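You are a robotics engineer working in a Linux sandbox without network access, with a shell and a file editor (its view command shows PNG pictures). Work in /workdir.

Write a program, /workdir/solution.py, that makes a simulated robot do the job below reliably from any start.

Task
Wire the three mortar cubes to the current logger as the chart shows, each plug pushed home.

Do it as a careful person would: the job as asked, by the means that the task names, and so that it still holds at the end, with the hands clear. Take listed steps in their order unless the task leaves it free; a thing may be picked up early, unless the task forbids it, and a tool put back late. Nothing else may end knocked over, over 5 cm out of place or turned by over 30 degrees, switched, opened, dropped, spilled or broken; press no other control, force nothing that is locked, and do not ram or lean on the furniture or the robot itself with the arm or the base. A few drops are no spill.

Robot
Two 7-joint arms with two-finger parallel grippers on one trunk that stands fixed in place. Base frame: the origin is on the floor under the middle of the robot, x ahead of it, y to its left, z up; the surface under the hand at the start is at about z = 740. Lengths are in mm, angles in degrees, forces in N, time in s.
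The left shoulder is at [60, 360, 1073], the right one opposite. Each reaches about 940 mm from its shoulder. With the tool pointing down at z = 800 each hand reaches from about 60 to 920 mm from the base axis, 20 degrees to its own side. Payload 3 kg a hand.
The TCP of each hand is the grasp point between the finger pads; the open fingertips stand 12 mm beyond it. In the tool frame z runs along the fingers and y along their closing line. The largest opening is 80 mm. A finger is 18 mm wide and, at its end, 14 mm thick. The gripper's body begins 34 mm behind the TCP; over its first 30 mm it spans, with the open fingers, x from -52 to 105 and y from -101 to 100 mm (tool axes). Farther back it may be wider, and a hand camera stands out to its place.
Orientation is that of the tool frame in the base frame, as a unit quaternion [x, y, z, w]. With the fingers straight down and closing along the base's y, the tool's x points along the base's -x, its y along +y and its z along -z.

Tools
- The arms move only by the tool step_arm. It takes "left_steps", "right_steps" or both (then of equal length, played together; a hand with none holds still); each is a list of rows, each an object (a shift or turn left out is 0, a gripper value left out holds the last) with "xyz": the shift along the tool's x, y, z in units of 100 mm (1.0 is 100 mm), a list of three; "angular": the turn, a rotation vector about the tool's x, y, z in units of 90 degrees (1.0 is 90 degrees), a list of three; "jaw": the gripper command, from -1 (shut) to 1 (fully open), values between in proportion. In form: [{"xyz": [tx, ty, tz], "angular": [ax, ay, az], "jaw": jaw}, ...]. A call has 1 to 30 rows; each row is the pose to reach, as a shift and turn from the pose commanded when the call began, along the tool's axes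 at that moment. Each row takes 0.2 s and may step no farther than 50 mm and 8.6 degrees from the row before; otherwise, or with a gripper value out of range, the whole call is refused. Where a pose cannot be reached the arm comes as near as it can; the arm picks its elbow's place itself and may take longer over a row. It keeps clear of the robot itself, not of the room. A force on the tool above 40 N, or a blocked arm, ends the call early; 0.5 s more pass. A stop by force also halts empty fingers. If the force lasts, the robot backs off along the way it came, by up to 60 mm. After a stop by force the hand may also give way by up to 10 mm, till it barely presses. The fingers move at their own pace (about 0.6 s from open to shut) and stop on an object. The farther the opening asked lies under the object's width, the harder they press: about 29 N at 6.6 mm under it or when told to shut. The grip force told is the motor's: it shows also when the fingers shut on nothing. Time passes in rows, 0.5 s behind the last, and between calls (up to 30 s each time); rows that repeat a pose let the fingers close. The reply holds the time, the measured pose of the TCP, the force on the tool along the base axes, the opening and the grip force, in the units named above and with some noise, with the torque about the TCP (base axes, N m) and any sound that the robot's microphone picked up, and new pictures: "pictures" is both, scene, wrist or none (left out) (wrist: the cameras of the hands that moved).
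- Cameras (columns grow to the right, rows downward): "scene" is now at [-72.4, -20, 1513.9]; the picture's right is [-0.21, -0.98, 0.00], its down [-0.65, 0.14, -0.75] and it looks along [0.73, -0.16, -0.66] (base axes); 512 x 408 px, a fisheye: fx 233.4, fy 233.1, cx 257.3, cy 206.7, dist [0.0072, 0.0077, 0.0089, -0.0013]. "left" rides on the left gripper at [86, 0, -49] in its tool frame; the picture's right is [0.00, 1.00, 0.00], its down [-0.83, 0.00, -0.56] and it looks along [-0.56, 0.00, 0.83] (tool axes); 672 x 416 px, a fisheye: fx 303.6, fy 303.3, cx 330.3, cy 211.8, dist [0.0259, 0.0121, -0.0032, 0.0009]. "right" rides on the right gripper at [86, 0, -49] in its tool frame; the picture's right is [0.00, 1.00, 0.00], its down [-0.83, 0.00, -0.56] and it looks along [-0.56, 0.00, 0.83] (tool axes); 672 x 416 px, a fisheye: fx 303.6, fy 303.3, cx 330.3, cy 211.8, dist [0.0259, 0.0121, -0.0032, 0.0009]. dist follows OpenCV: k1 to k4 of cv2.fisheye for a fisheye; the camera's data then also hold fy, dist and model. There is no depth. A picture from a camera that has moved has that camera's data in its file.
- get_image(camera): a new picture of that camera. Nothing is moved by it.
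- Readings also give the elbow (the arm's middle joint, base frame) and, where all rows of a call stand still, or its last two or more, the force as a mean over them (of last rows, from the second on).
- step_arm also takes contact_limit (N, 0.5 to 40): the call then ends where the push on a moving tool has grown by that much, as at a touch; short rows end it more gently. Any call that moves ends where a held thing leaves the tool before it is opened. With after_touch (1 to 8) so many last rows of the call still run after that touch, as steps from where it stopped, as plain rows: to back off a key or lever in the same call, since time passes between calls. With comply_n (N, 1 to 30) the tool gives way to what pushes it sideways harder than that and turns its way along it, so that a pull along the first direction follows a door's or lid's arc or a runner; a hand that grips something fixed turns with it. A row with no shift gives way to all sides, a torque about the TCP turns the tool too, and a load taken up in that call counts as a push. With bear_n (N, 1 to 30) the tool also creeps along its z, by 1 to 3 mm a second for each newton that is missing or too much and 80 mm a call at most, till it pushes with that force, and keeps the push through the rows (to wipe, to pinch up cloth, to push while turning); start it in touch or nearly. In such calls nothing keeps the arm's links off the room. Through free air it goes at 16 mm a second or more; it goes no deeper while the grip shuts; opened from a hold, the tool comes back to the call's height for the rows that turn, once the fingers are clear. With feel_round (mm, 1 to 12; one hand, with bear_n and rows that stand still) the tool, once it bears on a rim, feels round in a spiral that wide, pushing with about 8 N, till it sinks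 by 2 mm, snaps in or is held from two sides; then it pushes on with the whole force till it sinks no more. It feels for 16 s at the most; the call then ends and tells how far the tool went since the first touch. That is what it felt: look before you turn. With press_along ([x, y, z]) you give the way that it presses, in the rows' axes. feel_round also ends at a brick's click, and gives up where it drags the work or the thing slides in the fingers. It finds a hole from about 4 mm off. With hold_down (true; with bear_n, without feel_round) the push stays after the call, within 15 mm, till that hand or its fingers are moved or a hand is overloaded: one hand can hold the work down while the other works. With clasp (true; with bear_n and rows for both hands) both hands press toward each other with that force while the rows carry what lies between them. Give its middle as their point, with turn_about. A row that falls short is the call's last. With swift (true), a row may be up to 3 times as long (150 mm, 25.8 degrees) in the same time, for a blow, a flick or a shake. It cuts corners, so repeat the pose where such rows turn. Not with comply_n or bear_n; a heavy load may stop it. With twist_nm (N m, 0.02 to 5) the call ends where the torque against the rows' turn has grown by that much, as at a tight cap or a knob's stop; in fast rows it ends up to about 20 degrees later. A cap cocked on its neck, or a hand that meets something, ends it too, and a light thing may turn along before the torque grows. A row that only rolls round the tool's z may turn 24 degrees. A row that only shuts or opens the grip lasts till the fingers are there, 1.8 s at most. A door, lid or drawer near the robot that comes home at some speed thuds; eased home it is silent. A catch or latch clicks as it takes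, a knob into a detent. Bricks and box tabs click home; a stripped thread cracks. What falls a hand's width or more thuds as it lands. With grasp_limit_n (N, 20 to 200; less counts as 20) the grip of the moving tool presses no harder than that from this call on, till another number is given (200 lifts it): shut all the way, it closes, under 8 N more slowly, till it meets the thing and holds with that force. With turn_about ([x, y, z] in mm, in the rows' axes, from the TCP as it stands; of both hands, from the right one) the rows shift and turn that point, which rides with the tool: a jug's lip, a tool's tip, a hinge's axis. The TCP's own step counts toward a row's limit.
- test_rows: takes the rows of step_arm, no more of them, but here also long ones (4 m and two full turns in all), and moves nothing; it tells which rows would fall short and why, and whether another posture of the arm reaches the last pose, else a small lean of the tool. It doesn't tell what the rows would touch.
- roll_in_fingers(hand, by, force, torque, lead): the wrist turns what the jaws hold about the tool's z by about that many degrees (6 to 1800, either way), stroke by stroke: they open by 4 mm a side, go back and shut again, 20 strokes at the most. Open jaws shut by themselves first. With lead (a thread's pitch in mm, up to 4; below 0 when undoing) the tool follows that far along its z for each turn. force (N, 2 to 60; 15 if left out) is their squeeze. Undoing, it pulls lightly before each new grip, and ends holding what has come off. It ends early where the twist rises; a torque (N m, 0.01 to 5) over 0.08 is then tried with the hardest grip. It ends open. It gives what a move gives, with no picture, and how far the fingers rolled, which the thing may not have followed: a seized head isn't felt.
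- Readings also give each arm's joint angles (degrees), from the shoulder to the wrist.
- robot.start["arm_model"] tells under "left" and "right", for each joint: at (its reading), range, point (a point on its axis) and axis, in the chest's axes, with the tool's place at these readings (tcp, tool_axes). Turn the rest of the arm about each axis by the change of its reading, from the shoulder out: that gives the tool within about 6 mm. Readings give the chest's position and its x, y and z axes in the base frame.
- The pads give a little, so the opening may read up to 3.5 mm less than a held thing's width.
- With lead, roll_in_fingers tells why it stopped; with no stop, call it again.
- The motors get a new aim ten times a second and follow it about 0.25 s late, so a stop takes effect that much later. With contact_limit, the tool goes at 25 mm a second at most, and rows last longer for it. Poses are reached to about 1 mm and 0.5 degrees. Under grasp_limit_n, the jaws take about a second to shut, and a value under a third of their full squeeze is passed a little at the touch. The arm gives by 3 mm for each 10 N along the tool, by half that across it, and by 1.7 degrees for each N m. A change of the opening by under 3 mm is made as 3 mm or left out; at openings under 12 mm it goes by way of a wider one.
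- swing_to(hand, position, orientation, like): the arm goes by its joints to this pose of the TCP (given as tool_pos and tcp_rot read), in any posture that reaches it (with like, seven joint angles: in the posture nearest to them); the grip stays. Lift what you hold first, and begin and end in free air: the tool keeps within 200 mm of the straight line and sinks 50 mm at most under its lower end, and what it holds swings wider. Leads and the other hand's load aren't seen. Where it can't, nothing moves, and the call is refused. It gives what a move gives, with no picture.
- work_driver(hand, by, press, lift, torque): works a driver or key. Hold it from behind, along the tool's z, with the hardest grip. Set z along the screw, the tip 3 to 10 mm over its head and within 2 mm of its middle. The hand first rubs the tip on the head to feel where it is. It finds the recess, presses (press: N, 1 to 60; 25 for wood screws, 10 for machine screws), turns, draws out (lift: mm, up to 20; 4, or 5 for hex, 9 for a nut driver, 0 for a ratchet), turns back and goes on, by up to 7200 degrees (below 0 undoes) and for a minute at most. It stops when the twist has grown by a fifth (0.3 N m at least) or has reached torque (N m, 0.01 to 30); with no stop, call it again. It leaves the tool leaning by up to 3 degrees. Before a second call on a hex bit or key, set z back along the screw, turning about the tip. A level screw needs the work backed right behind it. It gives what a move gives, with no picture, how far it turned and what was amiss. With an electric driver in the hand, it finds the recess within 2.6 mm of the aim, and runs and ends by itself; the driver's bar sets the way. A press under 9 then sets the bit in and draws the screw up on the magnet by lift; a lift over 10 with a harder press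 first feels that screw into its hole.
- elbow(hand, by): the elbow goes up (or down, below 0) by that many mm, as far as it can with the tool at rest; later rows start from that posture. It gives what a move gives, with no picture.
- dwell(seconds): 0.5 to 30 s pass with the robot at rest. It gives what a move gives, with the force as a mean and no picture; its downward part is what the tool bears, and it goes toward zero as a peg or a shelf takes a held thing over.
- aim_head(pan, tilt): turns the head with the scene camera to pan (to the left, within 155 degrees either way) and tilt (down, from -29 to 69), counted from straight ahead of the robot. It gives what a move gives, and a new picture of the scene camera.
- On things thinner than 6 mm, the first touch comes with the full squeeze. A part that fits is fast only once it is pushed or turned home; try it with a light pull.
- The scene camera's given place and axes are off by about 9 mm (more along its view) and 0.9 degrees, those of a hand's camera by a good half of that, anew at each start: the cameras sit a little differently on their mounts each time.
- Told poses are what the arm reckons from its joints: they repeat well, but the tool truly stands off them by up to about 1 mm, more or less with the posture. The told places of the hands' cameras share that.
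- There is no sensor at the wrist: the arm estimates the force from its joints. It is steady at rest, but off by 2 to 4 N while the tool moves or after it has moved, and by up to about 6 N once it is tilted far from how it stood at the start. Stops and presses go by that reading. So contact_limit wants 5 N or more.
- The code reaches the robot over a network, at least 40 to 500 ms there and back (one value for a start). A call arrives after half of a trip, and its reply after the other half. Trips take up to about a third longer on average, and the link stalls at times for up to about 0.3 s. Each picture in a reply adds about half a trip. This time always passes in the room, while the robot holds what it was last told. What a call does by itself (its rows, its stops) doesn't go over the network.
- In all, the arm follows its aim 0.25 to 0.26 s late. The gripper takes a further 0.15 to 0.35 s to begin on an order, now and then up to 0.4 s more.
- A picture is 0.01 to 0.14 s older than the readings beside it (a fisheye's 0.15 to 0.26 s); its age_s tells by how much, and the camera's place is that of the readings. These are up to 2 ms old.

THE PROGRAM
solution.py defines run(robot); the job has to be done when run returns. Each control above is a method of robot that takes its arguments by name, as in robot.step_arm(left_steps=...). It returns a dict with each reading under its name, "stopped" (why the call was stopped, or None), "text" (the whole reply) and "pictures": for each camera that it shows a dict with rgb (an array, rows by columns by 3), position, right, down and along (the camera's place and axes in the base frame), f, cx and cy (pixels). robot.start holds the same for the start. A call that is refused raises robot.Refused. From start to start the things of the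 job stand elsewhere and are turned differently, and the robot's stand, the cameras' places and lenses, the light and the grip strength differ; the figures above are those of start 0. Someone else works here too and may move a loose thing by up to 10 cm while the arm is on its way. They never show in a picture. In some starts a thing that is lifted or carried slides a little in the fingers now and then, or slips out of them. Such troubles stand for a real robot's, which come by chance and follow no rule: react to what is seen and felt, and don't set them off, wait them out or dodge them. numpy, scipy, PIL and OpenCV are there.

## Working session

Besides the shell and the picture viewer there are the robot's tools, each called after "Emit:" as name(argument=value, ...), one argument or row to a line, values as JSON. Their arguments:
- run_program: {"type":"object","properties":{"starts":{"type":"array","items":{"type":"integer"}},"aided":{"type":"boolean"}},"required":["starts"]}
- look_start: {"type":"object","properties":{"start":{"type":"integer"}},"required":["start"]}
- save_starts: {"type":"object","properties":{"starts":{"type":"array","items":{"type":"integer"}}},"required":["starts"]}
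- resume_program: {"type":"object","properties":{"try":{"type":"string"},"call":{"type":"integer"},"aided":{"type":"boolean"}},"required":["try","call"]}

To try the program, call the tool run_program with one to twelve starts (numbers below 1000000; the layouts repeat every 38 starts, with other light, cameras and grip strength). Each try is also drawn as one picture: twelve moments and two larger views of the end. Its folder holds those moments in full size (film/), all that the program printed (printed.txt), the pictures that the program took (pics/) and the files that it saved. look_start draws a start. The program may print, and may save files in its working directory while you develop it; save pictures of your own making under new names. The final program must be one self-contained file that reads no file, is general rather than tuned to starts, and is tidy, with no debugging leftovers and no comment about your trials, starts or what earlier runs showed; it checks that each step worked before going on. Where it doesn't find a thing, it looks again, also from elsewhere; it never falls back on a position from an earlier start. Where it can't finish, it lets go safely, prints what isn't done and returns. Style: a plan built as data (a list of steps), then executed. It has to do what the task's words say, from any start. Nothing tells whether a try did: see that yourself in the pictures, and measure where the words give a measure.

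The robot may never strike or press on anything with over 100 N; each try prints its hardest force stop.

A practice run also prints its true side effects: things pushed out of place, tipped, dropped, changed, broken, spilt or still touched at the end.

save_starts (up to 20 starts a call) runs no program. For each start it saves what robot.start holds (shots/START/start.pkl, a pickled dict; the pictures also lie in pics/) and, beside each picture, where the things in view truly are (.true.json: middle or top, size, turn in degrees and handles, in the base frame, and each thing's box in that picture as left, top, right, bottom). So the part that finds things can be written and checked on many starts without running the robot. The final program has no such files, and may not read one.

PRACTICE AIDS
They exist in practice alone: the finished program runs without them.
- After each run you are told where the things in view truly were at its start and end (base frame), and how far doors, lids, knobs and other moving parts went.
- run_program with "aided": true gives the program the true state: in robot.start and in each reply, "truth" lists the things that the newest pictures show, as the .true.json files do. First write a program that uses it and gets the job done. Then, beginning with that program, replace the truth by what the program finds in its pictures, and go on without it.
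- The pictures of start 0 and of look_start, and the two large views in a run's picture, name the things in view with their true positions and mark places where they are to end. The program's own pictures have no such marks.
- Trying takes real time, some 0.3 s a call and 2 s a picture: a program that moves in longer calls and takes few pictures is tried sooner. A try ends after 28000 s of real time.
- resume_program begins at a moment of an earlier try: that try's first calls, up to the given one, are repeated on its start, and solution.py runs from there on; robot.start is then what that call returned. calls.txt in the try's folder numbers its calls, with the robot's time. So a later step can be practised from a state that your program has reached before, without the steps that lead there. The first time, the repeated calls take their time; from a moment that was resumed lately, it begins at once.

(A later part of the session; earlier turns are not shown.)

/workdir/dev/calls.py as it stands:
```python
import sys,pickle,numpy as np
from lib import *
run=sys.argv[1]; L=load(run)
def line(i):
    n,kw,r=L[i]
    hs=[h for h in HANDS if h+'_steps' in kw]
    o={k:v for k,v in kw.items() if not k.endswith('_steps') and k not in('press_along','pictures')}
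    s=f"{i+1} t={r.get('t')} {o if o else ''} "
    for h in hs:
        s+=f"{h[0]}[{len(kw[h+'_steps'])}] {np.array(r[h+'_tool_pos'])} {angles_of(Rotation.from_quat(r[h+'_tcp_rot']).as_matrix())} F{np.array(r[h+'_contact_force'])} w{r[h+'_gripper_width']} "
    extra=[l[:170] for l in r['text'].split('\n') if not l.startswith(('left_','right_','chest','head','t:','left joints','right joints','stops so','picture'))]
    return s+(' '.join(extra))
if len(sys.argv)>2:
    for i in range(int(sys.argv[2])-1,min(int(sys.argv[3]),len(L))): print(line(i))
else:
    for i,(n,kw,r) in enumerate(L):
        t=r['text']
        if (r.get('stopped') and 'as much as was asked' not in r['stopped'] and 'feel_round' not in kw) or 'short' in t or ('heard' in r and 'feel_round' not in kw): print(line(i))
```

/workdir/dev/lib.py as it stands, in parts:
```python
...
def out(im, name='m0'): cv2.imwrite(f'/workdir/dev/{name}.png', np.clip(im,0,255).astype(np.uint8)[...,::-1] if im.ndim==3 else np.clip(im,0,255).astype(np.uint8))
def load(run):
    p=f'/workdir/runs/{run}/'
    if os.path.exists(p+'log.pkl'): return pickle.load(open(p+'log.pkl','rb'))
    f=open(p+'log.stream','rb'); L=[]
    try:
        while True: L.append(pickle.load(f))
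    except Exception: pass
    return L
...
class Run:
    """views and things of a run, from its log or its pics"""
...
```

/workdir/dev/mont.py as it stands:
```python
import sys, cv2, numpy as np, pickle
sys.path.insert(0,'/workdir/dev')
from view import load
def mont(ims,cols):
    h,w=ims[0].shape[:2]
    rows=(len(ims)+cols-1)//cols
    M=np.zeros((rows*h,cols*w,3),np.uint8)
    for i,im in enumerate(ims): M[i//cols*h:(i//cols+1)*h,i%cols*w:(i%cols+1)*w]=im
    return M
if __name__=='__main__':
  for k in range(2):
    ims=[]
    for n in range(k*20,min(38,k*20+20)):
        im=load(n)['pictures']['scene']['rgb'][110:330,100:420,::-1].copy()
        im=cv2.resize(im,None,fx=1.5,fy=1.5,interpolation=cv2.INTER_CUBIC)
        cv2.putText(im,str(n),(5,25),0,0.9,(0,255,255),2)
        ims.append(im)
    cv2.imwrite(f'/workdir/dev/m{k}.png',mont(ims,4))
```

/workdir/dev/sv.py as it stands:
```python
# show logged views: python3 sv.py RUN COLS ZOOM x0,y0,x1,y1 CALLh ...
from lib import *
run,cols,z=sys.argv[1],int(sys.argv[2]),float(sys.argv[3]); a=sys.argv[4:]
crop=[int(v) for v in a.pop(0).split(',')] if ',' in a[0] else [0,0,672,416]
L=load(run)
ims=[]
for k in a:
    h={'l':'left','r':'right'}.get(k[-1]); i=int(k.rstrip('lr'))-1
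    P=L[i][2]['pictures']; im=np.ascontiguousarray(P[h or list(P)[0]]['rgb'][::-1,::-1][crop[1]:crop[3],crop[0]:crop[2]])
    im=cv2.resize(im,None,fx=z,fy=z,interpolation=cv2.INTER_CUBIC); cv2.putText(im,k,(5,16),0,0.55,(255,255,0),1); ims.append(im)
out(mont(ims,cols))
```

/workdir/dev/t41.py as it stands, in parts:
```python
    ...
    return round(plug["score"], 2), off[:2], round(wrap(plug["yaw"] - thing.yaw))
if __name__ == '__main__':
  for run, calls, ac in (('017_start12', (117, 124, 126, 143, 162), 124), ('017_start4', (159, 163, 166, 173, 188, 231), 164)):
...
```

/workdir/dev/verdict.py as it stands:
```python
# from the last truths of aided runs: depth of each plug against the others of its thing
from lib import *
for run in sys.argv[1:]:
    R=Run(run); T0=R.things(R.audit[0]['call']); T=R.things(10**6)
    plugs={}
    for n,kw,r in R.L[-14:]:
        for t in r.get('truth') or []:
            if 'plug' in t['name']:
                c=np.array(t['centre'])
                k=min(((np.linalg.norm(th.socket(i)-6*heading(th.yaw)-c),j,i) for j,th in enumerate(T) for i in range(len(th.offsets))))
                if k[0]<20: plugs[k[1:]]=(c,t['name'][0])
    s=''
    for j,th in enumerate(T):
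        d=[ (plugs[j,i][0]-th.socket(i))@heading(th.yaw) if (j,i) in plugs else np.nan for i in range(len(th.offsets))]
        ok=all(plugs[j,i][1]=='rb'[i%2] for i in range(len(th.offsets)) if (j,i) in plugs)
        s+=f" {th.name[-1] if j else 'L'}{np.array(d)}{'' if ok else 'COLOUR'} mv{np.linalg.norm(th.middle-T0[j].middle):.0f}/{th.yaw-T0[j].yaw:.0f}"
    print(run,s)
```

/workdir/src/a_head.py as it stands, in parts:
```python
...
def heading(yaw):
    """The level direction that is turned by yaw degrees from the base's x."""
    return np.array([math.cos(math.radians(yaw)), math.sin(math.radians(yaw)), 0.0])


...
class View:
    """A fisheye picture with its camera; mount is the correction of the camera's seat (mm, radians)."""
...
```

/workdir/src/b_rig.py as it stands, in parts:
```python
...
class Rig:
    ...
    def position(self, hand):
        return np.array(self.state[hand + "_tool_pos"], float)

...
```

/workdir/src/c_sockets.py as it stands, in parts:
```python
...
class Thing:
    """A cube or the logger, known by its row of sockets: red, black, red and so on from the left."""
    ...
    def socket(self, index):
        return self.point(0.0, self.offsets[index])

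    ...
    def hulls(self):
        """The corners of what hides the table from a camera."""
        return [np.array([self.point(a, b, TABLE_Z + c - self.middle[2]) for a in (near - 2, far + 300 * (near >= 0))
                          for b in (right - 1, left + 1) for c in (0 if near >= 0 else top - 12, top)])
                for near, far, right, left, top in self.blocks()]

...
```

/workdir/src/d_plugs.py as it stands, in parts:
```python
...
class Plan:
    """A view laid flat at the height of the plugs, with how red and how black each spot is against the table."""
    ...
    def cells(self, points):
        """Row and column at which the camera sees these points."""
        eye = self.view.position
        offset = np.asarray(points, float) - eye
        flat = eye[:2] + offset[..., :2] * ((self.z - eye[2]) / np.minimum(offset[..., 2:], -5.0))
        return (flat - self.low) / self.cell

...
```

```bash
cd /workdir/dev; python3 calls.py 023_start58 584 610 | cut -c1-260; grep -n "r0\|^plug red 0" ../runs/023_start58/notes.txt | head -3; awk '/^plug red 0/{c++} c>=1 && c<=3' ../runs/023_start58/notes.txt | cut -c1-170; python3 scanview.py 023_start58 584 602
```

```text
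584 t=1375.7  l[2] [566.8 147.6 999.9] [  0.2 -18.1   0. ] F[ 1.1 -0.4  1.6] w80.1 r[2] [ 567.1 -172.4 1000. ] [ -0.  -17.9  -0.1] F[-1.1 -3.  -0.4] w79.6 
585 t=1378.4 {'hand': 'right', 'position': [390.0, -400.0, 1060.0], 'orientation': [0.0, 1.0, 0.0, 0.0], 'like': [-6.89411554333219, 0.0, 0.0, 120.0, 0.0, 60.0, -6.89411554333219]} 
586 t=1379.8  l[4] [516.4 108.7 905.4] [  0.  -13.9   0.2] F[0.9 0.1 0.9] w80.1 
587 t=1381.1  l[2] [516.9 109.7 960.1] [  0.  -13.9   0.2] F[ 1.2 -0.8 -0.6] w80.1 
588 t=1383.2 {'hand': 'left', 'position': [390.0, 400.0, 1060.0], 'orientation': [0.0, 1.0, 0.0, 0.0], 'like': [-6.92833745591498, 0.0, 0.0, 120.0, 0.0, 60.0, -6.928337455914973]} 
589 t=1385.9 {'hand': 'right', 'position': [438.10877658725815, 99.2270543394056, 970.0], 'orientation': [-0.6302976937683742, 0.7714458462759215, 0.055143902851267176, 0.06749276607330579], 'like': [50.53947658936066, 0.0, 0.0, 120.0, 0.0, 60.0, np.float64(-2
590 t=1387.7  r[6] [437.7  99.1 814. ] [78.5 10.   0. ] F[-0.5 -1.3  0.9] w32.6 
591 t=1388.9  r[3] [434.9 101.6 770.6] [78.5 10.   0. ] F[-0.2  0.2 -0.6] w32.6 
592 t=1391.7 {'contact_limit': 5.0} r[11] [435.6 102.3 753.8] [78.5 10.   0. ] F[ 1.1 -1.4  0.2] w32.6 stopped in row 11 (right hand): the force on the tool changed by as much as was asked; the commanded pose now lies on the row's line, as far along as the too
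593 t=1392.4  r[1] [435.5 100.9 757.9] [78.5 10.   0. ] F[ 0.4 -0.7  0.4] w32.6 
594 t=1395.6  r[20] [435.3 100.9 758.4] [78.4 10.1 -0.1] F[ 1.  -1.9  0.3] w9.7 stopped in row 14 (right hand): the held thing left the tool; the commanded pose is now the measured one
595 t=1397.0  r[4] [435.3 100.5 904.7] [78.4  9.9 -0.1] F[ 1.5 -2.2 -2.6] w9.7 
596 t=1397.9  r[2] [437.1  99.7 958.1] [78.4  9.9 -0.1] F[ 5.8 -3.8 -3.3] w9.9 
597 t=1400.5 {'hand': 'right', 'position': [566.9265415775743, -172.61574478347603, 1000.0], 'orientation': [0.0, 0.9876883405951378, 0.0, -0.15643446504023087], 'like': [20.296662698455155, 0.0, 0.0, 120.0, 0.0, 60.0, 20.296662698455155]} heard: thud
598 t=1402.9 {'hand': 'left', 'position': [566.9265415775743, 147.38425521652397, 1000.0], 'orientation': [0.0, 0.9876883405951378, 0.0, -0.15643446504023087], 'like': [22.744598037116877, 0.0, 0.0, 120.0, 0.0, 60.0, 22.744598037116877]} 
599 t=1403.9  l[2] [566.3 147.  999.8] [  0.2 -17.8   0.3] F[ 0.7 -0.6  1.5] w80.1 r[2] [ 566.9 -172.6 1000.3] [ -0.2 -18.2  -0.3] F[-0.1 -1.7  1.5] w80.1 
600 t=1406.2  l[3] [ 606.9  218.1 1000.1] [ -0.  -18.2  -0.2] F[0.4 0.  1.3] w80.1 r[3] [ 606.9 -102.   999.5] [  0.3 -18.1  -0.1] F[-0.7 -3.3  0. ] w80.1 
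601 t=1409.8  l[5] [606.7  77.3 999.7] [ -0.2 -18.2  -0.3] F[1.1 0.4 0.8] w80.1 r[5] [ 606.4 -242.8 1000. ] [  0.1 -17.9   0. ] F[ 0.2 -2.4  0. ] w80.1 
602 t=1415.1  l[5] [ 496.8  147.6 1000.3] [ -0.1 -17.8  -0.1] F[ 0.1 -0.7  0.8] w80.1 r[5] [ 497.1 -172.3  999.6] [  0.1 -17.9   0. ] F[ 0.6 -1.9 -1.8] w80.1 
603 t=1421.0 {'hand': 'right', 'position': [390.0, -400.0, 1060.0], 'orientation': [0.0, 1.0, 0.0, 0.0], 'like': [-6.89411554333219, 0.0, 0.0, 120.0, 0.0, 60.0, -6.89411554333219]} 
604 t=1422.3  l[4] [596.8 119.7 999.4] [ -0.1 -17.9  -0.1] F[0.6 0.3 0. ] w80.1 
605 t=1426.4  l[11] [ 640.8 -160.3  815.2] [-0.2 30.   0.2] F[1.3 0.1 2.6] w0.0 
606 t=1427.7  l[3] [ 639.8 -163.1  795.6] [-0.4 30.6  1.3] F[-6.3  7.3 39.1] w0.0 
607 t=1428.3 {'contact_limit': 5.0} l[11] [ 640.  -165.5  796.4] [-0.7 30.6  2. ] F[ 0.1 -1.5  2.3] w8.6 stopped in row 1 (left hand): the force on the tool passed its limit at 41 N (the readings are from after the stop); the commanded pose is now the measured
608 t=1429.0  l[1] [ 640.6 -163.6  795.7] [-0.5 30.7  1.7] F[-0.3 -1.   4.1] w0.0 
609 t=1435.4 {'contact_limit': 6.0} l[8] [ 497.  -162.7  796.1] [-0.4 30.6  1.4] F[ 1.3 -0.8  0.3] w0.0 
610 t=1436.9  l[5] [ 502.2 -163.2  845.4] [-0.3 30.6  1.4] F[1.7 1.  1. ] w0.0 
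235:plug red 0 [444.6 109.6] -132 seen True -> cube A 0 t 1375.7 call 584
240:plug red 0 [445.1 108.7] -132 seen False -> cube A 0 t 1415.1 call 602
246:plug red 0 [648.2 -90.4] -10 seen True -> cube A 0 t 1454.5 call 618
plug red 0 [444.6 109.6] -132 seen True -> cube A 0 t 1375.7 call 584
 inspect 0.95 off [ 0.5 -0.9  0. ] 0.5
 choice move right cost 1.69 trouble 0.65 tilt 10.0 yaw 78 along 10
 hover 0.84 [ 5.6 -3.7  0. ] -1.0
SETBACK stopped in row 14 (right hand): the held thing left the tool; the commanded pose is now the measured one call 594
plug red 0 [445.1 108.7] -132 seen False -> cube A 0 t 1415.1 call 602
 sought [ 659.8 -204.   745.5] -40 0.53 call 604
 choice rake left cost 1.24 trouble 0.44 tilt 30.0 yaw 0 along -39
 rake [ 645.6 -160.3  745.5] 30.0 touch 41.5 way 132
 not shown the logger
 refound the logger [671.7   4.8 780. ] -18.5 moved [-15.2  17.4  -0. ] looks 1 {1, 2, 3, 4, 5}
plug red 0 [648.2 -90.4] -10 seen True -> cube A 0 t 1454.5 call 618
 inspect -1.5 off [-9.4 -1.6  0. ] -14.5
 sought [ 650.3 -207.2  745.5] -118 -1.5 call 626
SETBACK a plug lies where it cannot be taken call 626
```

View /workdir/dev/m0.png

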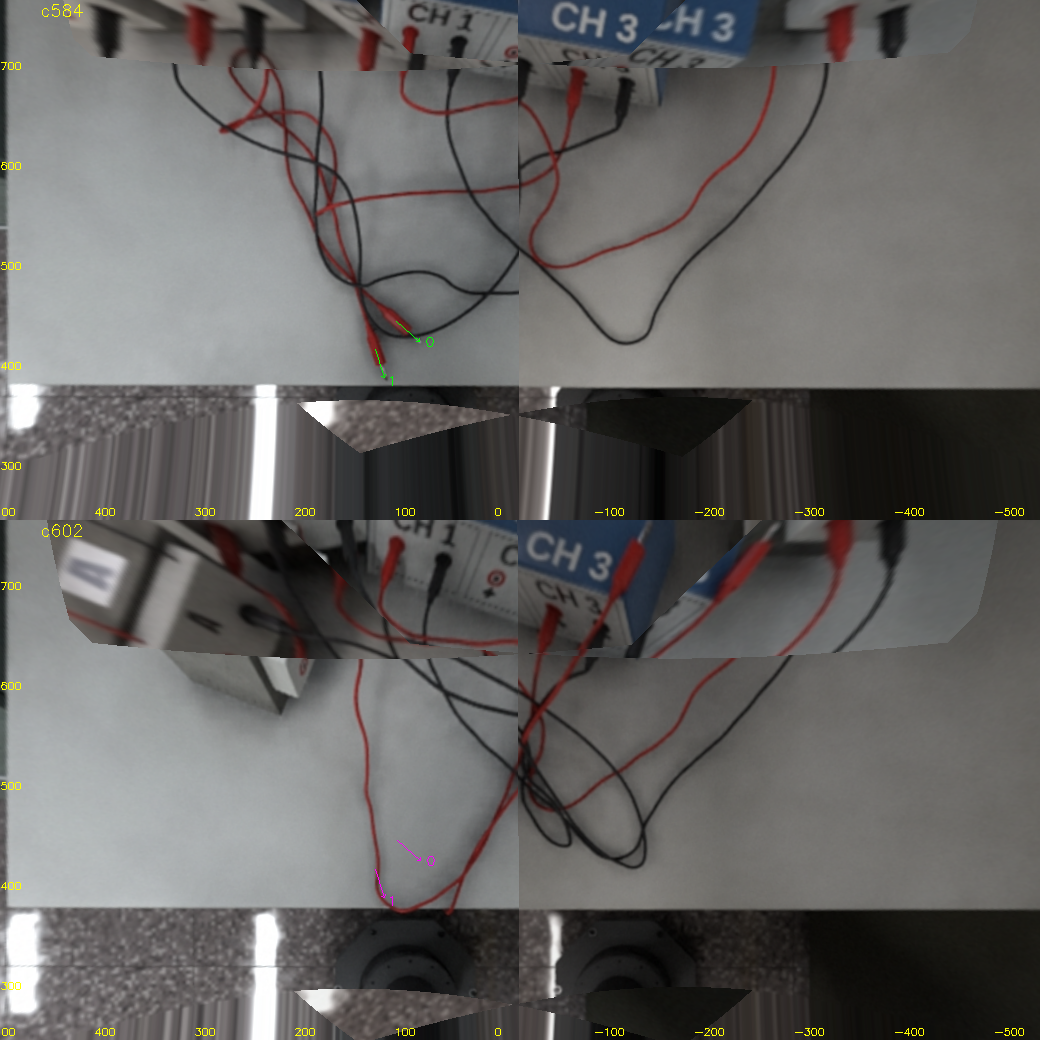

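```bash
cd /workdir/dev; grep -c sought ../runs/023_*/notes.txt ../runs/017_*/notes.txt | tr '\n' ' '; echo; grep -h SETBACK ../runs/023_*/notes.txt | grep -v "^$" | sed 's/call.*//; s/row [0-9]*//; s/at [0-9]* N/at N/' | cut -c1-90 | sort | uniq -c | sort -rn; python3 - <<'EOF'
from lib import *
L=load('023_start44')
for t in L[247][2]['truth']: print({k:v for k,v in t.items() if k not in('box','boxes')})
EOF
cp ../runs/023_start44/film/00_0s.png m0.png
```

```text
../runs/023_start39/notes.txt:0 ../runs/023_start41/notes.txt:0 ../runs/023_start43/notes.txt:0 ../runs/023_start44/notes.txt:8 ../runs/023_start46/notes.txt:0 ../runs/023_start47/notes.txt:9 ../runs/023_start48/notes.txt:0 ../runs/023_start54/notes.txt:0 ../runs/023_start55/notes.txt:0 ../runs/023_start56/notes.txt:0 ../runs/023_start58/notes.txt:19 ../runs/023_start59/notes.txt:1 ../runs/017_start0/notes.txt:0 ../runs/017_start11/notes.txt:1 ../runs/017_start12/notes.txt:7 ../runs/017_start13/notes.txt:0 ../runs/017_start14/notes.txt:0 ../runs/017_start15/notes.txt:0 ../runs/017_start19/notes.txt:0 ../runs/017_start2/notes.txt:1 ../runs/017_start4/notes.txt:4 ../runs/017_start7/notes.txt:0 
     17 SETBACK a cable was caught 
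     16 SETBACK a plug lies where it cannot be taken 
     16 SETBACK a plug has turned in the fingers 
     15 SETBACK cube A was not found again 
      7 SETBACK a plug was not where it had been seen 
      6 SETBACK a cable could not be pinched 
      4 SETBACK stopped in  (left hand): the force on the tool passed its limit at N (the readings
      4 SETBACK a plug has come out of its socket 
      3 SETBACK a plug could not be taken 
      1 SETBACK the logger was not where it had been seen 
      1 SETBACK stopped in  (right hand): the held thing left the tool; the commanded pose is now 
      1 SETBACK stopped in  (left hand): the held thing left the tool; the commanded pose is now t
      1 SETBACK cube B was not where it had been seen 
{'name': 'red lead', 'centre': [363.0, 219.0, 742.0], 'corners': [[388.0, 60.0, 746.0], [417.0, 69.0, 746.0], [338.0, 362.0, 742.0], [310.0, 354.0, 741.0]], 'top_z': 746.0}
{'name': 'red plug', 'centre': [397.0, 29.0, 746.0], 'size': [11.0, 11.0, 48.0], 'yaw': 16.0, 'tilt': 90, 'foot_top_z': [740.0, 751.0]}
{'name': 'red plug', 'centre': [423.0, 37.0, 746.0], 'size': [11.0, 11.0, 48.0], 'yaw': -170.0, 'tilt': 90, 'foot_top_z': [739.0, 753.0]}
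{'name': 'black lead', 'centre': [488.0, 117.0, 742.0], 'corners': [[474.0, -46.0, 746.0], [524.0, 257.0, 742.0], [494.0, 261.0, 742.0], [456.0, -38.0, 746.0]], 'top_z': 746.0}
{'name': 'black plug', 'centre': [452.0, -70.0, 746.0], 'size': [11.0, 11.0, 48.0], 'yaw': -7.0, 'tilt': 90, 'foot_top_z': [740.0, 751.0]}
{'name': 'black plug', 'centre': [468.0, -77.0, 746.0], 'size': [11.0, 11.0, 48.0], 'yaw': -11.0, 'tilt': 90, 'foot_top_z': [740.0, 751.0]}
{'name': 'red lead', 'centre': [522.0, 9.0, 757.0], 'corners': [[475.0, -80.0, 753.0], [623.0, -139.0, 780.0], [622.0, 172.0, 800.0], [436.0, 55.0, 743.0]], 'top_z': 800.0}
{'name': 'red plug', 'centre': [655.0, -139.0, 780.0], 'size': [11.0, 11.0, 48.0], 'yaw': -91.0, 'tilt': 90, 'foot_top_z': [774.0, 786.0]}
{'name': 'red plug', 'centre': [654.0, 171.0, 800.0], 'size': [11.0, 11.0, 48.0], 'yaw': -97.0, 'tilt': 90, 'foot_top_z': [794.0, 806.0]}
{'name': 'black lead', 'centre': [469.0, -365.0, 742.0], 'corners': [[509.0, -505.0, 742.0], [537.0, -496.0, 742.0], [428.0, -210.0, 746.0], [403.0, -217.0, 746.0]], 'top_z': 746.0}
{'name': 'black plug', 'centre': [390.0, -188.0, 746.0], 'size': [11.0, 11.0, 48.0], 'yaw': -156.0, 'tilt': 90, 'foot_top_z': [739.0, 753.0]}
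{'name': 'black plug', 'centre': [418.0, -180.0, 746.0], 'size': [11.0, 11.0, 48.0], 'yaw': -162.0, 'tilt': 90, 'foot_top_z': [740.0, 752.0]}
{'name': 'red lead', 'centre': [490.0, -151.0, 760.0], 'corners': [[419.0, -243.0, 748.0], [621.0, -294.0, 800.0], [623.0, 49.0, 780.0], [394.0, -141.0, 742.0]], 'top_z': 800.0}
{'name': 'red plug', 'centre': [655.0, 49.0, 780.0], 'size': [11.0, 11.0, 48.0], 'yaw': 34.0, 'tilt': 90, 'foot_top_z': [774.0, 786.0]}
{'name': 'red plug', 'centre': [652.0, -298.0, 800.0], 'size': [11.0, 11.0, 48.0], 'yaw': -88.0, 'tilt': 90, 'foot_top_z': [794.0, 806.0]}
{'name': 'black lead', 'centre': [481.0, -154.0, 760.0], 'corners': [[475.0, -282.0, 753.0], [614.0, -337.0, 800.0], [623.0, 5.0, 780.0], [421.0, -60.0, 752.0]], 'top_z': 800.0}
```

View /workdir/dev/m0.png

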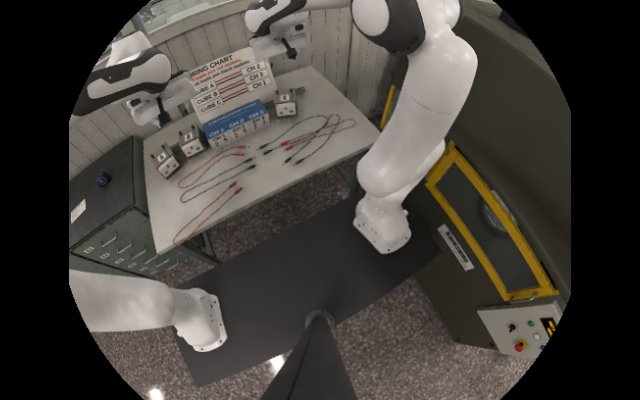

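```bash
cd /workdir/dev; python3 sum.py 023_start47 023_start59; tail -32 ../runs/023_start47/notes.txt | cut -c1-160 | head -14; python3 verdict.py 023_start47
```

```text
== 023_start47
36s c16 b8>C1 (420,-37,34) plug/r 0.05 h-3/1 F16 S30 r S3! r
124s c52 b9>L1 (384,10,74) seek cable/r 2.72 lay
201s c76 b9>L1 (304,-588,-106) UNSEEN seek cable/r 0.18 lay.
258s c97 b9>L1 (456,12,171) plug/r 0.01 h-2/1 F12 S7!
328s c126 r5>L4 (634,81,-78) rake/l 0.04
355s c139 r5>L4 (562,84,-112) plug/l 0.39 h4/-3 F18!
411s c160 r4>B0 (678,84,-108) <a plug lies where it cannot be taken>
424s c166 r4>B0 (678,84,-107) <a plug lies where it cannot be taken>
437s c172 r4>B0 (678,84,-108) <a plug lies where it cannot be taken>
450s c178 r4>B0 (678,84,-108) <a plug lies where it cannot be taken>
463s c184 r4>B0 (678,84,-108) <a plug lies where it cannot be taken>
476s c190 r4>B0 (678,84,-108) <a plug lies where it cannot be taken>
490s c196 r4>B0 (678,84,-108) <a plug lies where it cannot be taken>
503s c202 r4>B0 (678,84,-108) <a plug lies where it cannot be taken>
516s c208 b10>B1 (598,-61,125) rake/l 0.58
549s c224 b10>B1 (592,-54,106) plug/r 0.65 h-3/1 F38 r S2 L! r
643s c260 b11>L5 (640,-30,117) rake/l 0.04
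689s c279 b11>L5 (564,-28,112) seek cable/l 0.37 lay
751s c302 b11>L5 (585,-107,86) plug/r 0.03 h-6/2 F19!
810s c323 b6>A1 (525,92,-122) plug/l 0.57 touch7.1 w21.4 <a plug could not be taken>
838s c336 b6>A1 (523,96,-122) move/l 0.69 lay
886s c356 b6>A1 (507,31,-121) plug/l 0.0 h-2/0 F14 S4 L!
960s c384 b7>L3 (538,154,-112) plug/l 0.59 h-3/4 F15 r S5! r
1044s c417 r0>C0 (516,-90,58) move/l 0.74 lay
1099s c439 r0>C0 (452,-56,17) plug/r 0.49 h2/-1 F13 r S11 L! r
1183s c473 r1>L0 (457,-74,-8) plug/l 0.38 h2/-1 F15 S1 L!
1251s c501 r2>A0 (463,118,-112) plug/l 0.0 h2/-1 F13 S2 L!
1327s c529 r3>L2 (425,129,-109) plug/l 0.0 h2/-1 F13 S3 L!
1406s c560 r4>B0 (685,76,-118) UNSEEN seek cable/l 0.25 lay..... <a cable was caught>
1465s c587 r4>B0 (677,341,10) seek cable/l 1.05 <a cable could not be pinched>
1508s c606 r4>B0 (696,101,-112) UNSEEN seek cable/l 1.23 <a cable could not be pinched>
1547s c624 r4>B0 (686,76,-118) UNSEEN seek cable/l 0.31 lay... <a cable was caught>
1612s c651 r4>B0 (538,329,76) UNSEEN seek cable/l 1.11 <a cable could not be pinched>
1650s c669 r4>B0 (698,103,-109) UNSEEN seek cable/l 1.42 lay
1700s c688 r4>B0 (624,158,-45) plug/l 0.55... h16/-10 <a plug has turned in the fingers> lay
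1762s c716 r4>B0 (557,146,-16) plug/l 0.0 h2/-2 F15 S4 L! r r <cube A was not found again> <cube A was not found again> <cube A was not found again> <cube A was not found again> <cube A was not found again> <cube A was not found again> r r
== 023_start59
33s c14 r0>A0 (407,144,-36) plug/l 0.01 h3/-3 F24 S3 L! r
105s c43 r1>L2 (405,120,-112) plug/l 0.0 h3/-2 F16! S1
170s c68 b6>L1 (581,-108,94) rake/l 0.04
202s c84 b6>L1 (529,-115,110) plug/r 0.99 h-3/1 F12 S2 L!
268s c112 b7>C1 (624,-105,100) cable/r 0.92 lay
317s c131 b7>C1 (586,-176,-150) seek <a plug lies where it cannot be taken>
330s c137 b7>C1 (640,-129,-46) rake/l 0.36
364s c153 b7>C1 (576,-133,-46) plug/r 0.0 h2/-1 F12 S22 r S5 L! r
448s c192 r4>L4 (555,103,-65) plug/l 0.0. h2/-1 F14 S6!
512s c220 r5>B0 (623,98,-72) rake/l 0.08...
542s c236 r5>B0 (545,90,-66) plug/l 0.0... h2/-1 F15 S12 L! r
611s c268 r2>C0 (506,-82,100) rake/l 0.04
641s c284 r2>C0 (482,-83,98) cable/r 0.68 lay
687s c303 r2>C0 (521,-40,40) move/l 0.6 lay..
733s c324 r2>C0 (544,-92,44) plug/r 0.0 h-10/8 <a plug has turned in the fingers> lay
801s c352 r2>C0 (476,-349,-2) plug/r 0.0 h-4/2 F13 S2 L!
868s c380 r3>L0 (457,-80,94) plug/r 0.49... <a cable was caught>
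917s c401 r3>L0 (460,-80,91) cable/r 0.0 lay
961s c420 r3>L0 (515,-92,61) plug/r 0.0 h3/-2 F19!
1019s c442 b8>A1 (498,50,-75) plug/l 0.0 h20/-17 <a plug has turned in the fingers> lay
1085s c467 b8>A1 (499,317,74) plug/l 0.0. h12/-10 <a plug has turned in the fingers> lay
1141s c492 b8>A1 (571,273,20) plug/l 0.31 h12/-8 F4 r <a plug has come out of its socket>
1207s c519 b8>A1 (615,299,12) rake/l 0.36
1234s c532 b8>A1 (546,311,46) plug/l 0.48 h6/-2 F28 lay r
1321s c565 b8>A1 (572,136,62) rake/l 0.04
1346s c578 b8>A1 (501,140,78) plug/l 0.53 h22/-20 F16 S4!
1424s c605 b9>L3 (461,34,-56) plug/l 0.52 h2/-1 F13 S1 L!
1489s c634 b10>L5 (435,-58,68) plug/r 0.57 h-4/2 F14 S1 L L r S2 L! r
1590s c680 b11>B1 (404,-61,60) plug/r 0.61 h-6/1 F15 S1 L! r r r r
  label cube A 0.49 3.2 was 0.2
SETBACK cube A was not found again call 757
  label cube A 0.54 -2.8 was 0.2
  label cube A 0.62 -0.8 was 0.2
  label cube A 0.49 14.2 was 0.2
  label cube A 0.46 6.2 was 0.2
SETBACK cube A was not found again call 761
  label cube A 0.54 -1.8 was 0.2
  label cube A 0.6 -1.8 was 0.2
  label cube A 0.5 3.2 was 0.2
  label cube A 0.47 1.2 was 0.2
SETBACK cube A was not found again call 765
  label cube A 0.51 -4.8 was 0.2
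  label cube A 0.6 -2.8 was 0.2
023_start47  L[-5.9 -6.8 -5.6 -5.4 -6.3  nan] mv5/-0 A[nan nan] mv2/0 B[-5.3  nan] mv38/-9 C[-8.  -9.2] mv35/-3
```

```bash
cd /workdir/dev; python3 sv.py 023_start47 2 0.9 762 763 764 765; cp m0.png m1.png; python3 scanview.py 023_start47 52 160; awk '/^plug black 9/{c++} c>=1 && c<=2' ../runs/023_start47/notes.txt | cut -c1-170
```

```text
plug black 9 [384.1  10. ] 74 seen True -> the logger 1 t 123.8 call 52
 inspect -0.2 off [0.8 0.4 0. ] 3.0
 sought [ 304.  -588.4  745.5] -106 -1.5 call 55
 choice cable right cost 4.15 trouble 2.72 tilt 4.0 yaw 204 along -289
 draw out 318 touch 3.0 width 2.5
 lay trail [ 579.2 -230.6  745.5] [ 404.7 -457.5  745.5] 4.0
plug black 9 [ 304.  -588.4] -106 seen False -> the logger 1 t 201.1 call 76
 sought [341.3 -31.4 745.5] 173 -1.5 call 78
 choice cable right cost 1.97 trouble 0.18 tilt 4.0 yaw 166 along -53
 draw out 54 touch 0.3 width 2.2
 lay down [444.2 -10.6 745.5] 166 1.23
  tug [468.5 -29.3 884.4] [-0.1  0.6 -1.1] to [497.  -23.7 885. ] call 86
```

View /workdir/dev/m0.png

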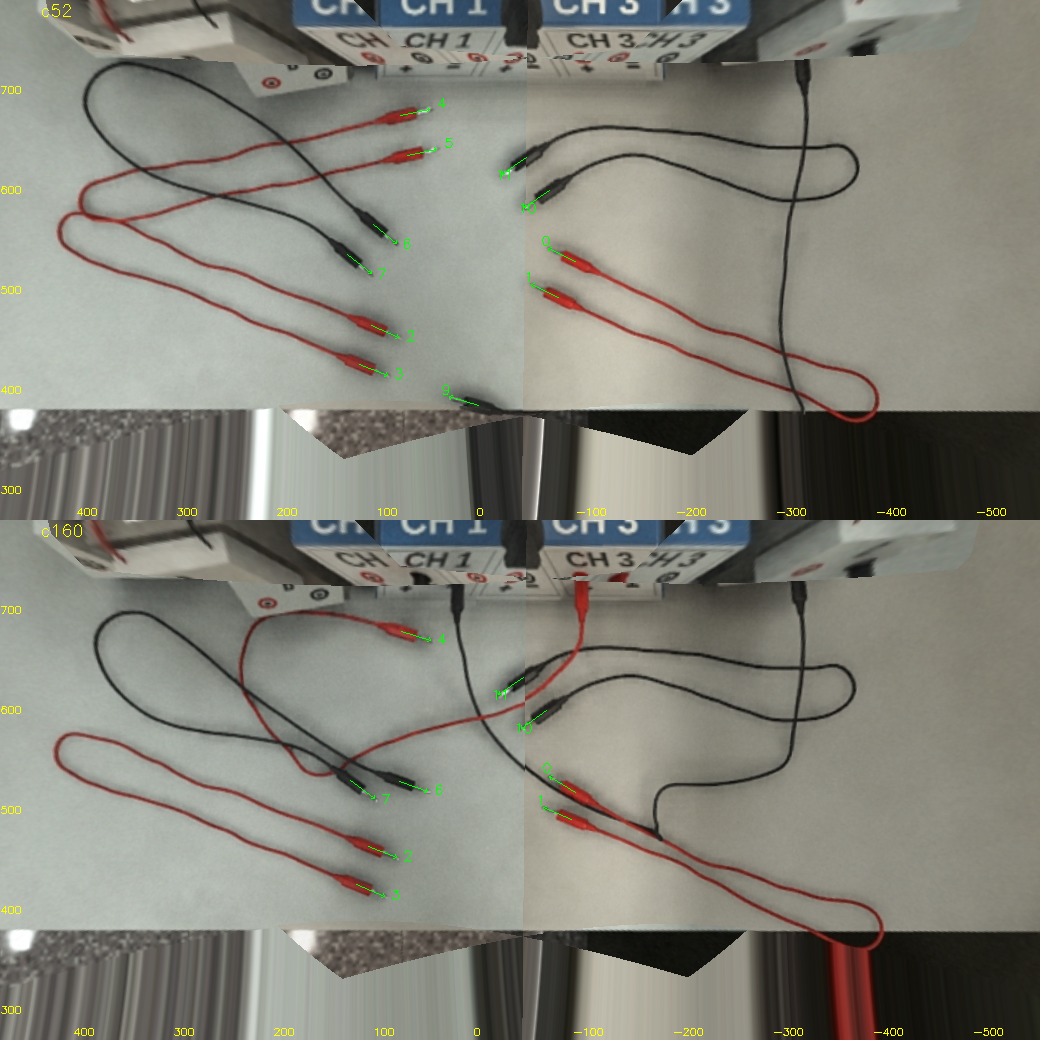

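View /workdir/dev/m1.png

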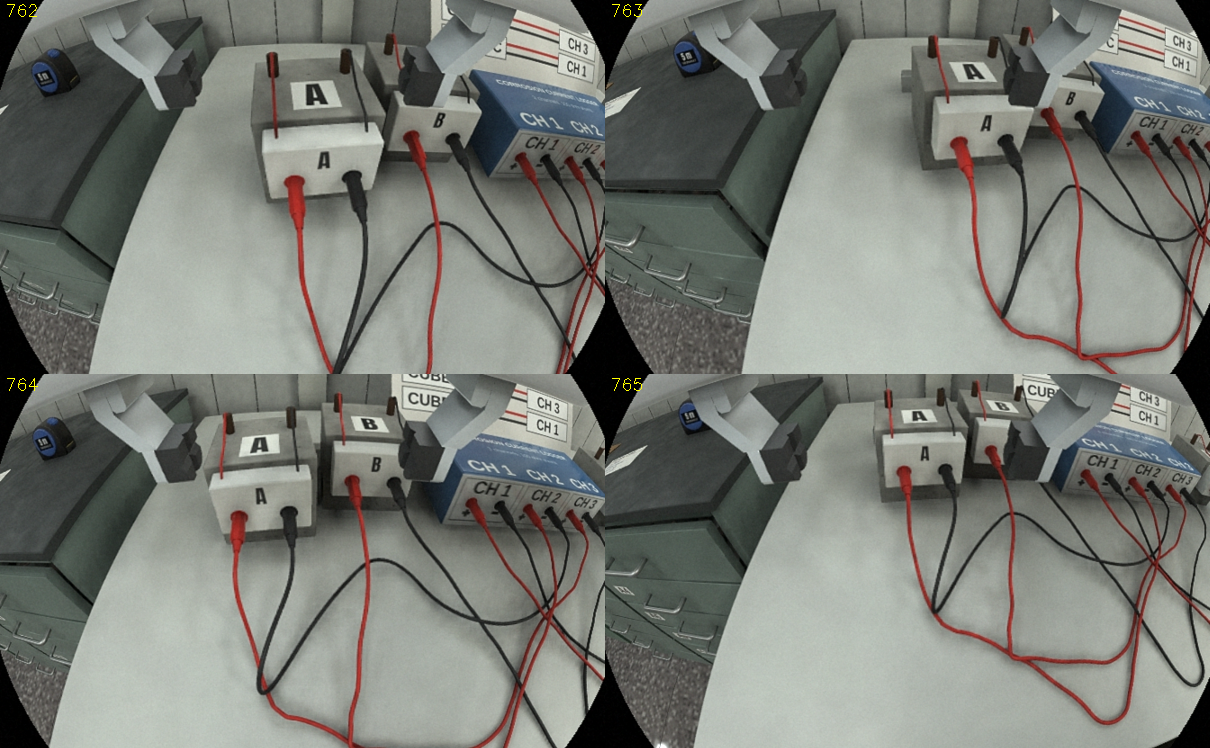

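```bash
cd /workdir/dev; cat > seekcases.py <<'EOF'
# collects the logged seeks: view, things, ends, truth
from lib import *
import re
cases=[]
for run in '023_start44 023_start47 023_start59 017_start11 017_start12 017_start2 017_start4'.split():
    try: R=Run(run)
    except Exception as e: print(run,e); continue
    edge=None; idx=None
    for l in open(f'/workdir/runs/{run}/notes.txt'):
        w=l.split()
        if w and w[0]=='edge': edge=float(w[1])
        if w and w[0]=='plug': idx=int(w[2])
        if w and w[0]=='sought':
            c=int(w[-1]); a=[x for x in R.audit if x['call']<=c][-1]
            truth=[t for t in R.L[c-1][2].get('truth',[]) if 'plug' in t['name']]
            # the last pose at which each end was seen
            last={}
            for x in R.audit:
                if x['call']<=c:
                    for i,e in enumerate(x['ends']):
                        if e['seen']: last[i]=e
            (h,p),=R.L[c-1][2]['pictures'].items()
            cases.append(dict(run=run,call=c,idx=idx,edge=edge,ends=a['ends'],last=last,things=a['things'],pic=p,hand=h,mount=R.mount[h],truth=truth,line=l.strip()))
            print(run,c,idx,l.strip()[:60],len(truth))
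pickle.dump(cases,open('seekcases.pkl','wb'))
EOF
python3 seekcases.py
```

```text
023_start44 248 8 sought [698.7 252.7 745.5] 76 -1.5 call 248 10
023_start44 256 8 sought [ 615.8 -577.9  745.5] -78 -1.5 call 256 10
023_start44 276 8 sought [ 431.7 -305.5  745.5] 104 -0.67 call 276 10
023_start44 298 8 sought [ 636.1 -260.4  745.5] 143 -1.5 call 298 10
023_start44 316 8 sought [ 682.4 -281.1  745.5] 97 -1.5 call 316 10
023_start44 340 8 sought [579.3 568.3 745.5] 61 -1.5 call 340 10
023_start44 353 8 sought [447.5 -81.1 745.5] -122 -0.37 call 353 10
023_start44 392 9 sought [453.7 -56.3 745.5] -106 0.32 call 392 10
023_start47 55 9 sought [ 304.  -588.4  745.5] -106 -1.5 call 55 10
023_start47 78 9 sought [341.3 -31.4 745.5] 173 -1.5 call 78 10
023_start47 285 11 sought [563.8 -28.3 745.5] 113 -0.24 call 285 10
023_start47 562 4 sought [572.4 346.3 745.5] 55 -0.8 call 562 10
023_start47 590 4 sought [696.  100.6 745.5] -112 -0.18 call 590 10
023_start47 608 4 sought [686.3  76.3 745.5] -118 -0.16 call 608 10
023_start47 626 4 sought [538.2 329.2 745.5] 76 -1.46 call 626 10
023_start47 653 4 sought [697.9 102.6 745.5] -109 -0.07 call 653 10
023_start47 671 4 sought [685.9  75.9 745.5] -118 -0.14 call 671 10
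023_start59 134 7 sought [ 719.3 -386.9  745.5] -38 -1.5 call 134 10
017_start11 514 10 sought [ 706.8 -121.4  745.5] 112 -1.48 call 514 10
017_start12 126 8 sought [ 777.6 -164.4  745.5] 76 -1.5 call 126 10
017_start12 145 8 sought [739.4 263.2 745.5] 7 0.17 call 145 10
017_start12 164 8 sought [ 774.3 -148.7  745.5] 77 -1.5 call 164 10
017_start12 183 8 sought [631.2 303.2 745.5] 84 -0.1 call 183 10
017_start12 206 8 sought [316.4 390.3 745.5] 94 -1.5 call 206 10
017_start12 562 8 sought [739.1 241.4 745.5] 11 0.2 call 562 10
017_start12 600 8 sought [743.1 222.9 745.5] 16 -0.13 call 600 10
017_start2 352 11 sought [ 627.4 -120.2  745.5] 140 0.53 call 352 10
017_start4 403 7 sought [ 377.2 -363.4  745.5] -134 -1.5 call 403 10
017_start4 763 3 sought [750.9 123.8 745.5] -96 0.4 call 763 10
017_start4 774 3 sought [757.6 144.1 745.5] -90 -1.12 call 774 10
017_start4 940 10 sought [751.2 399.2 745.5] 39 -1.46 call 940 10
```

```bash
cd /workdir/dev; cat > seekshow.py <<'EOF'
from lib import *
def mk(d):
    t=Thing.__new__(Thing); vars(t).update(d); return t
CASES=pickle.load(open('seekcases.pkl','rb'))
def planof(c):
    T=[mk(d) for d in c['things']]; x=T[0].middle[0]; v=View(c['pic'],c['hand'],c['mount'])
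    return T,Plan(v,(x-420,v.position[1]-450),(x+40,v.position[1]+450),[h for t in T for h in t.hulls()])
def draw(c,plan,extra=None,z=0.7):
    im=plan.rgb.copy(); im[~plan.table]*=0.55; im=np.ascontiguousarray(im[::-1,::-1])
    f=lambda p:(int(im.shape[1]-1-(p[1]-plan.low[1])),int(im.shape[0]-1-(p[0]-plan.low[0])))
    for t in c['truth']:
        if t['centre'][2]<770: cv2.circle(im,f(t['centre']),14,(0,200,255),1)
    i=c['idx']
    for j,col in ((i,(255,0,255)),(i^1,(255,255,0))):
        e=c['ends'][j] if c['ends'][j]['socket'] else c['last'][j]
        p=e['place']
        if e['socket']:
            t=mk(c['things'][e['socket'][0]]); p=t.socket(e['socket'][1])-(40,0,0); p=plan.cells(p)+plan.low
        cv2.arrowedLine(im,f(p),f(np.array(p[:2])+30*heading(e['yaw'])[:2]),col,2)
    if extra: extra(im,f)
    im=cv2.resize(im,None,fx=z,fy=z,interpolation=cv2.INTER_AREA)
    cv2.putText(im,f"{c['run'][-7:]} c{c['call']}",(4,14),0,0.5,(0,255,0),1)
    return im
if __name__=='__main__':
    out(mont([draw(CASES[int(k)],planof(CASES[int(k)])[1]) for k in sys.argv[1:]],2))
EOF
python3 seekshow.py 0 9 11 17 18 19 27 28
```

```text
(no output)
```

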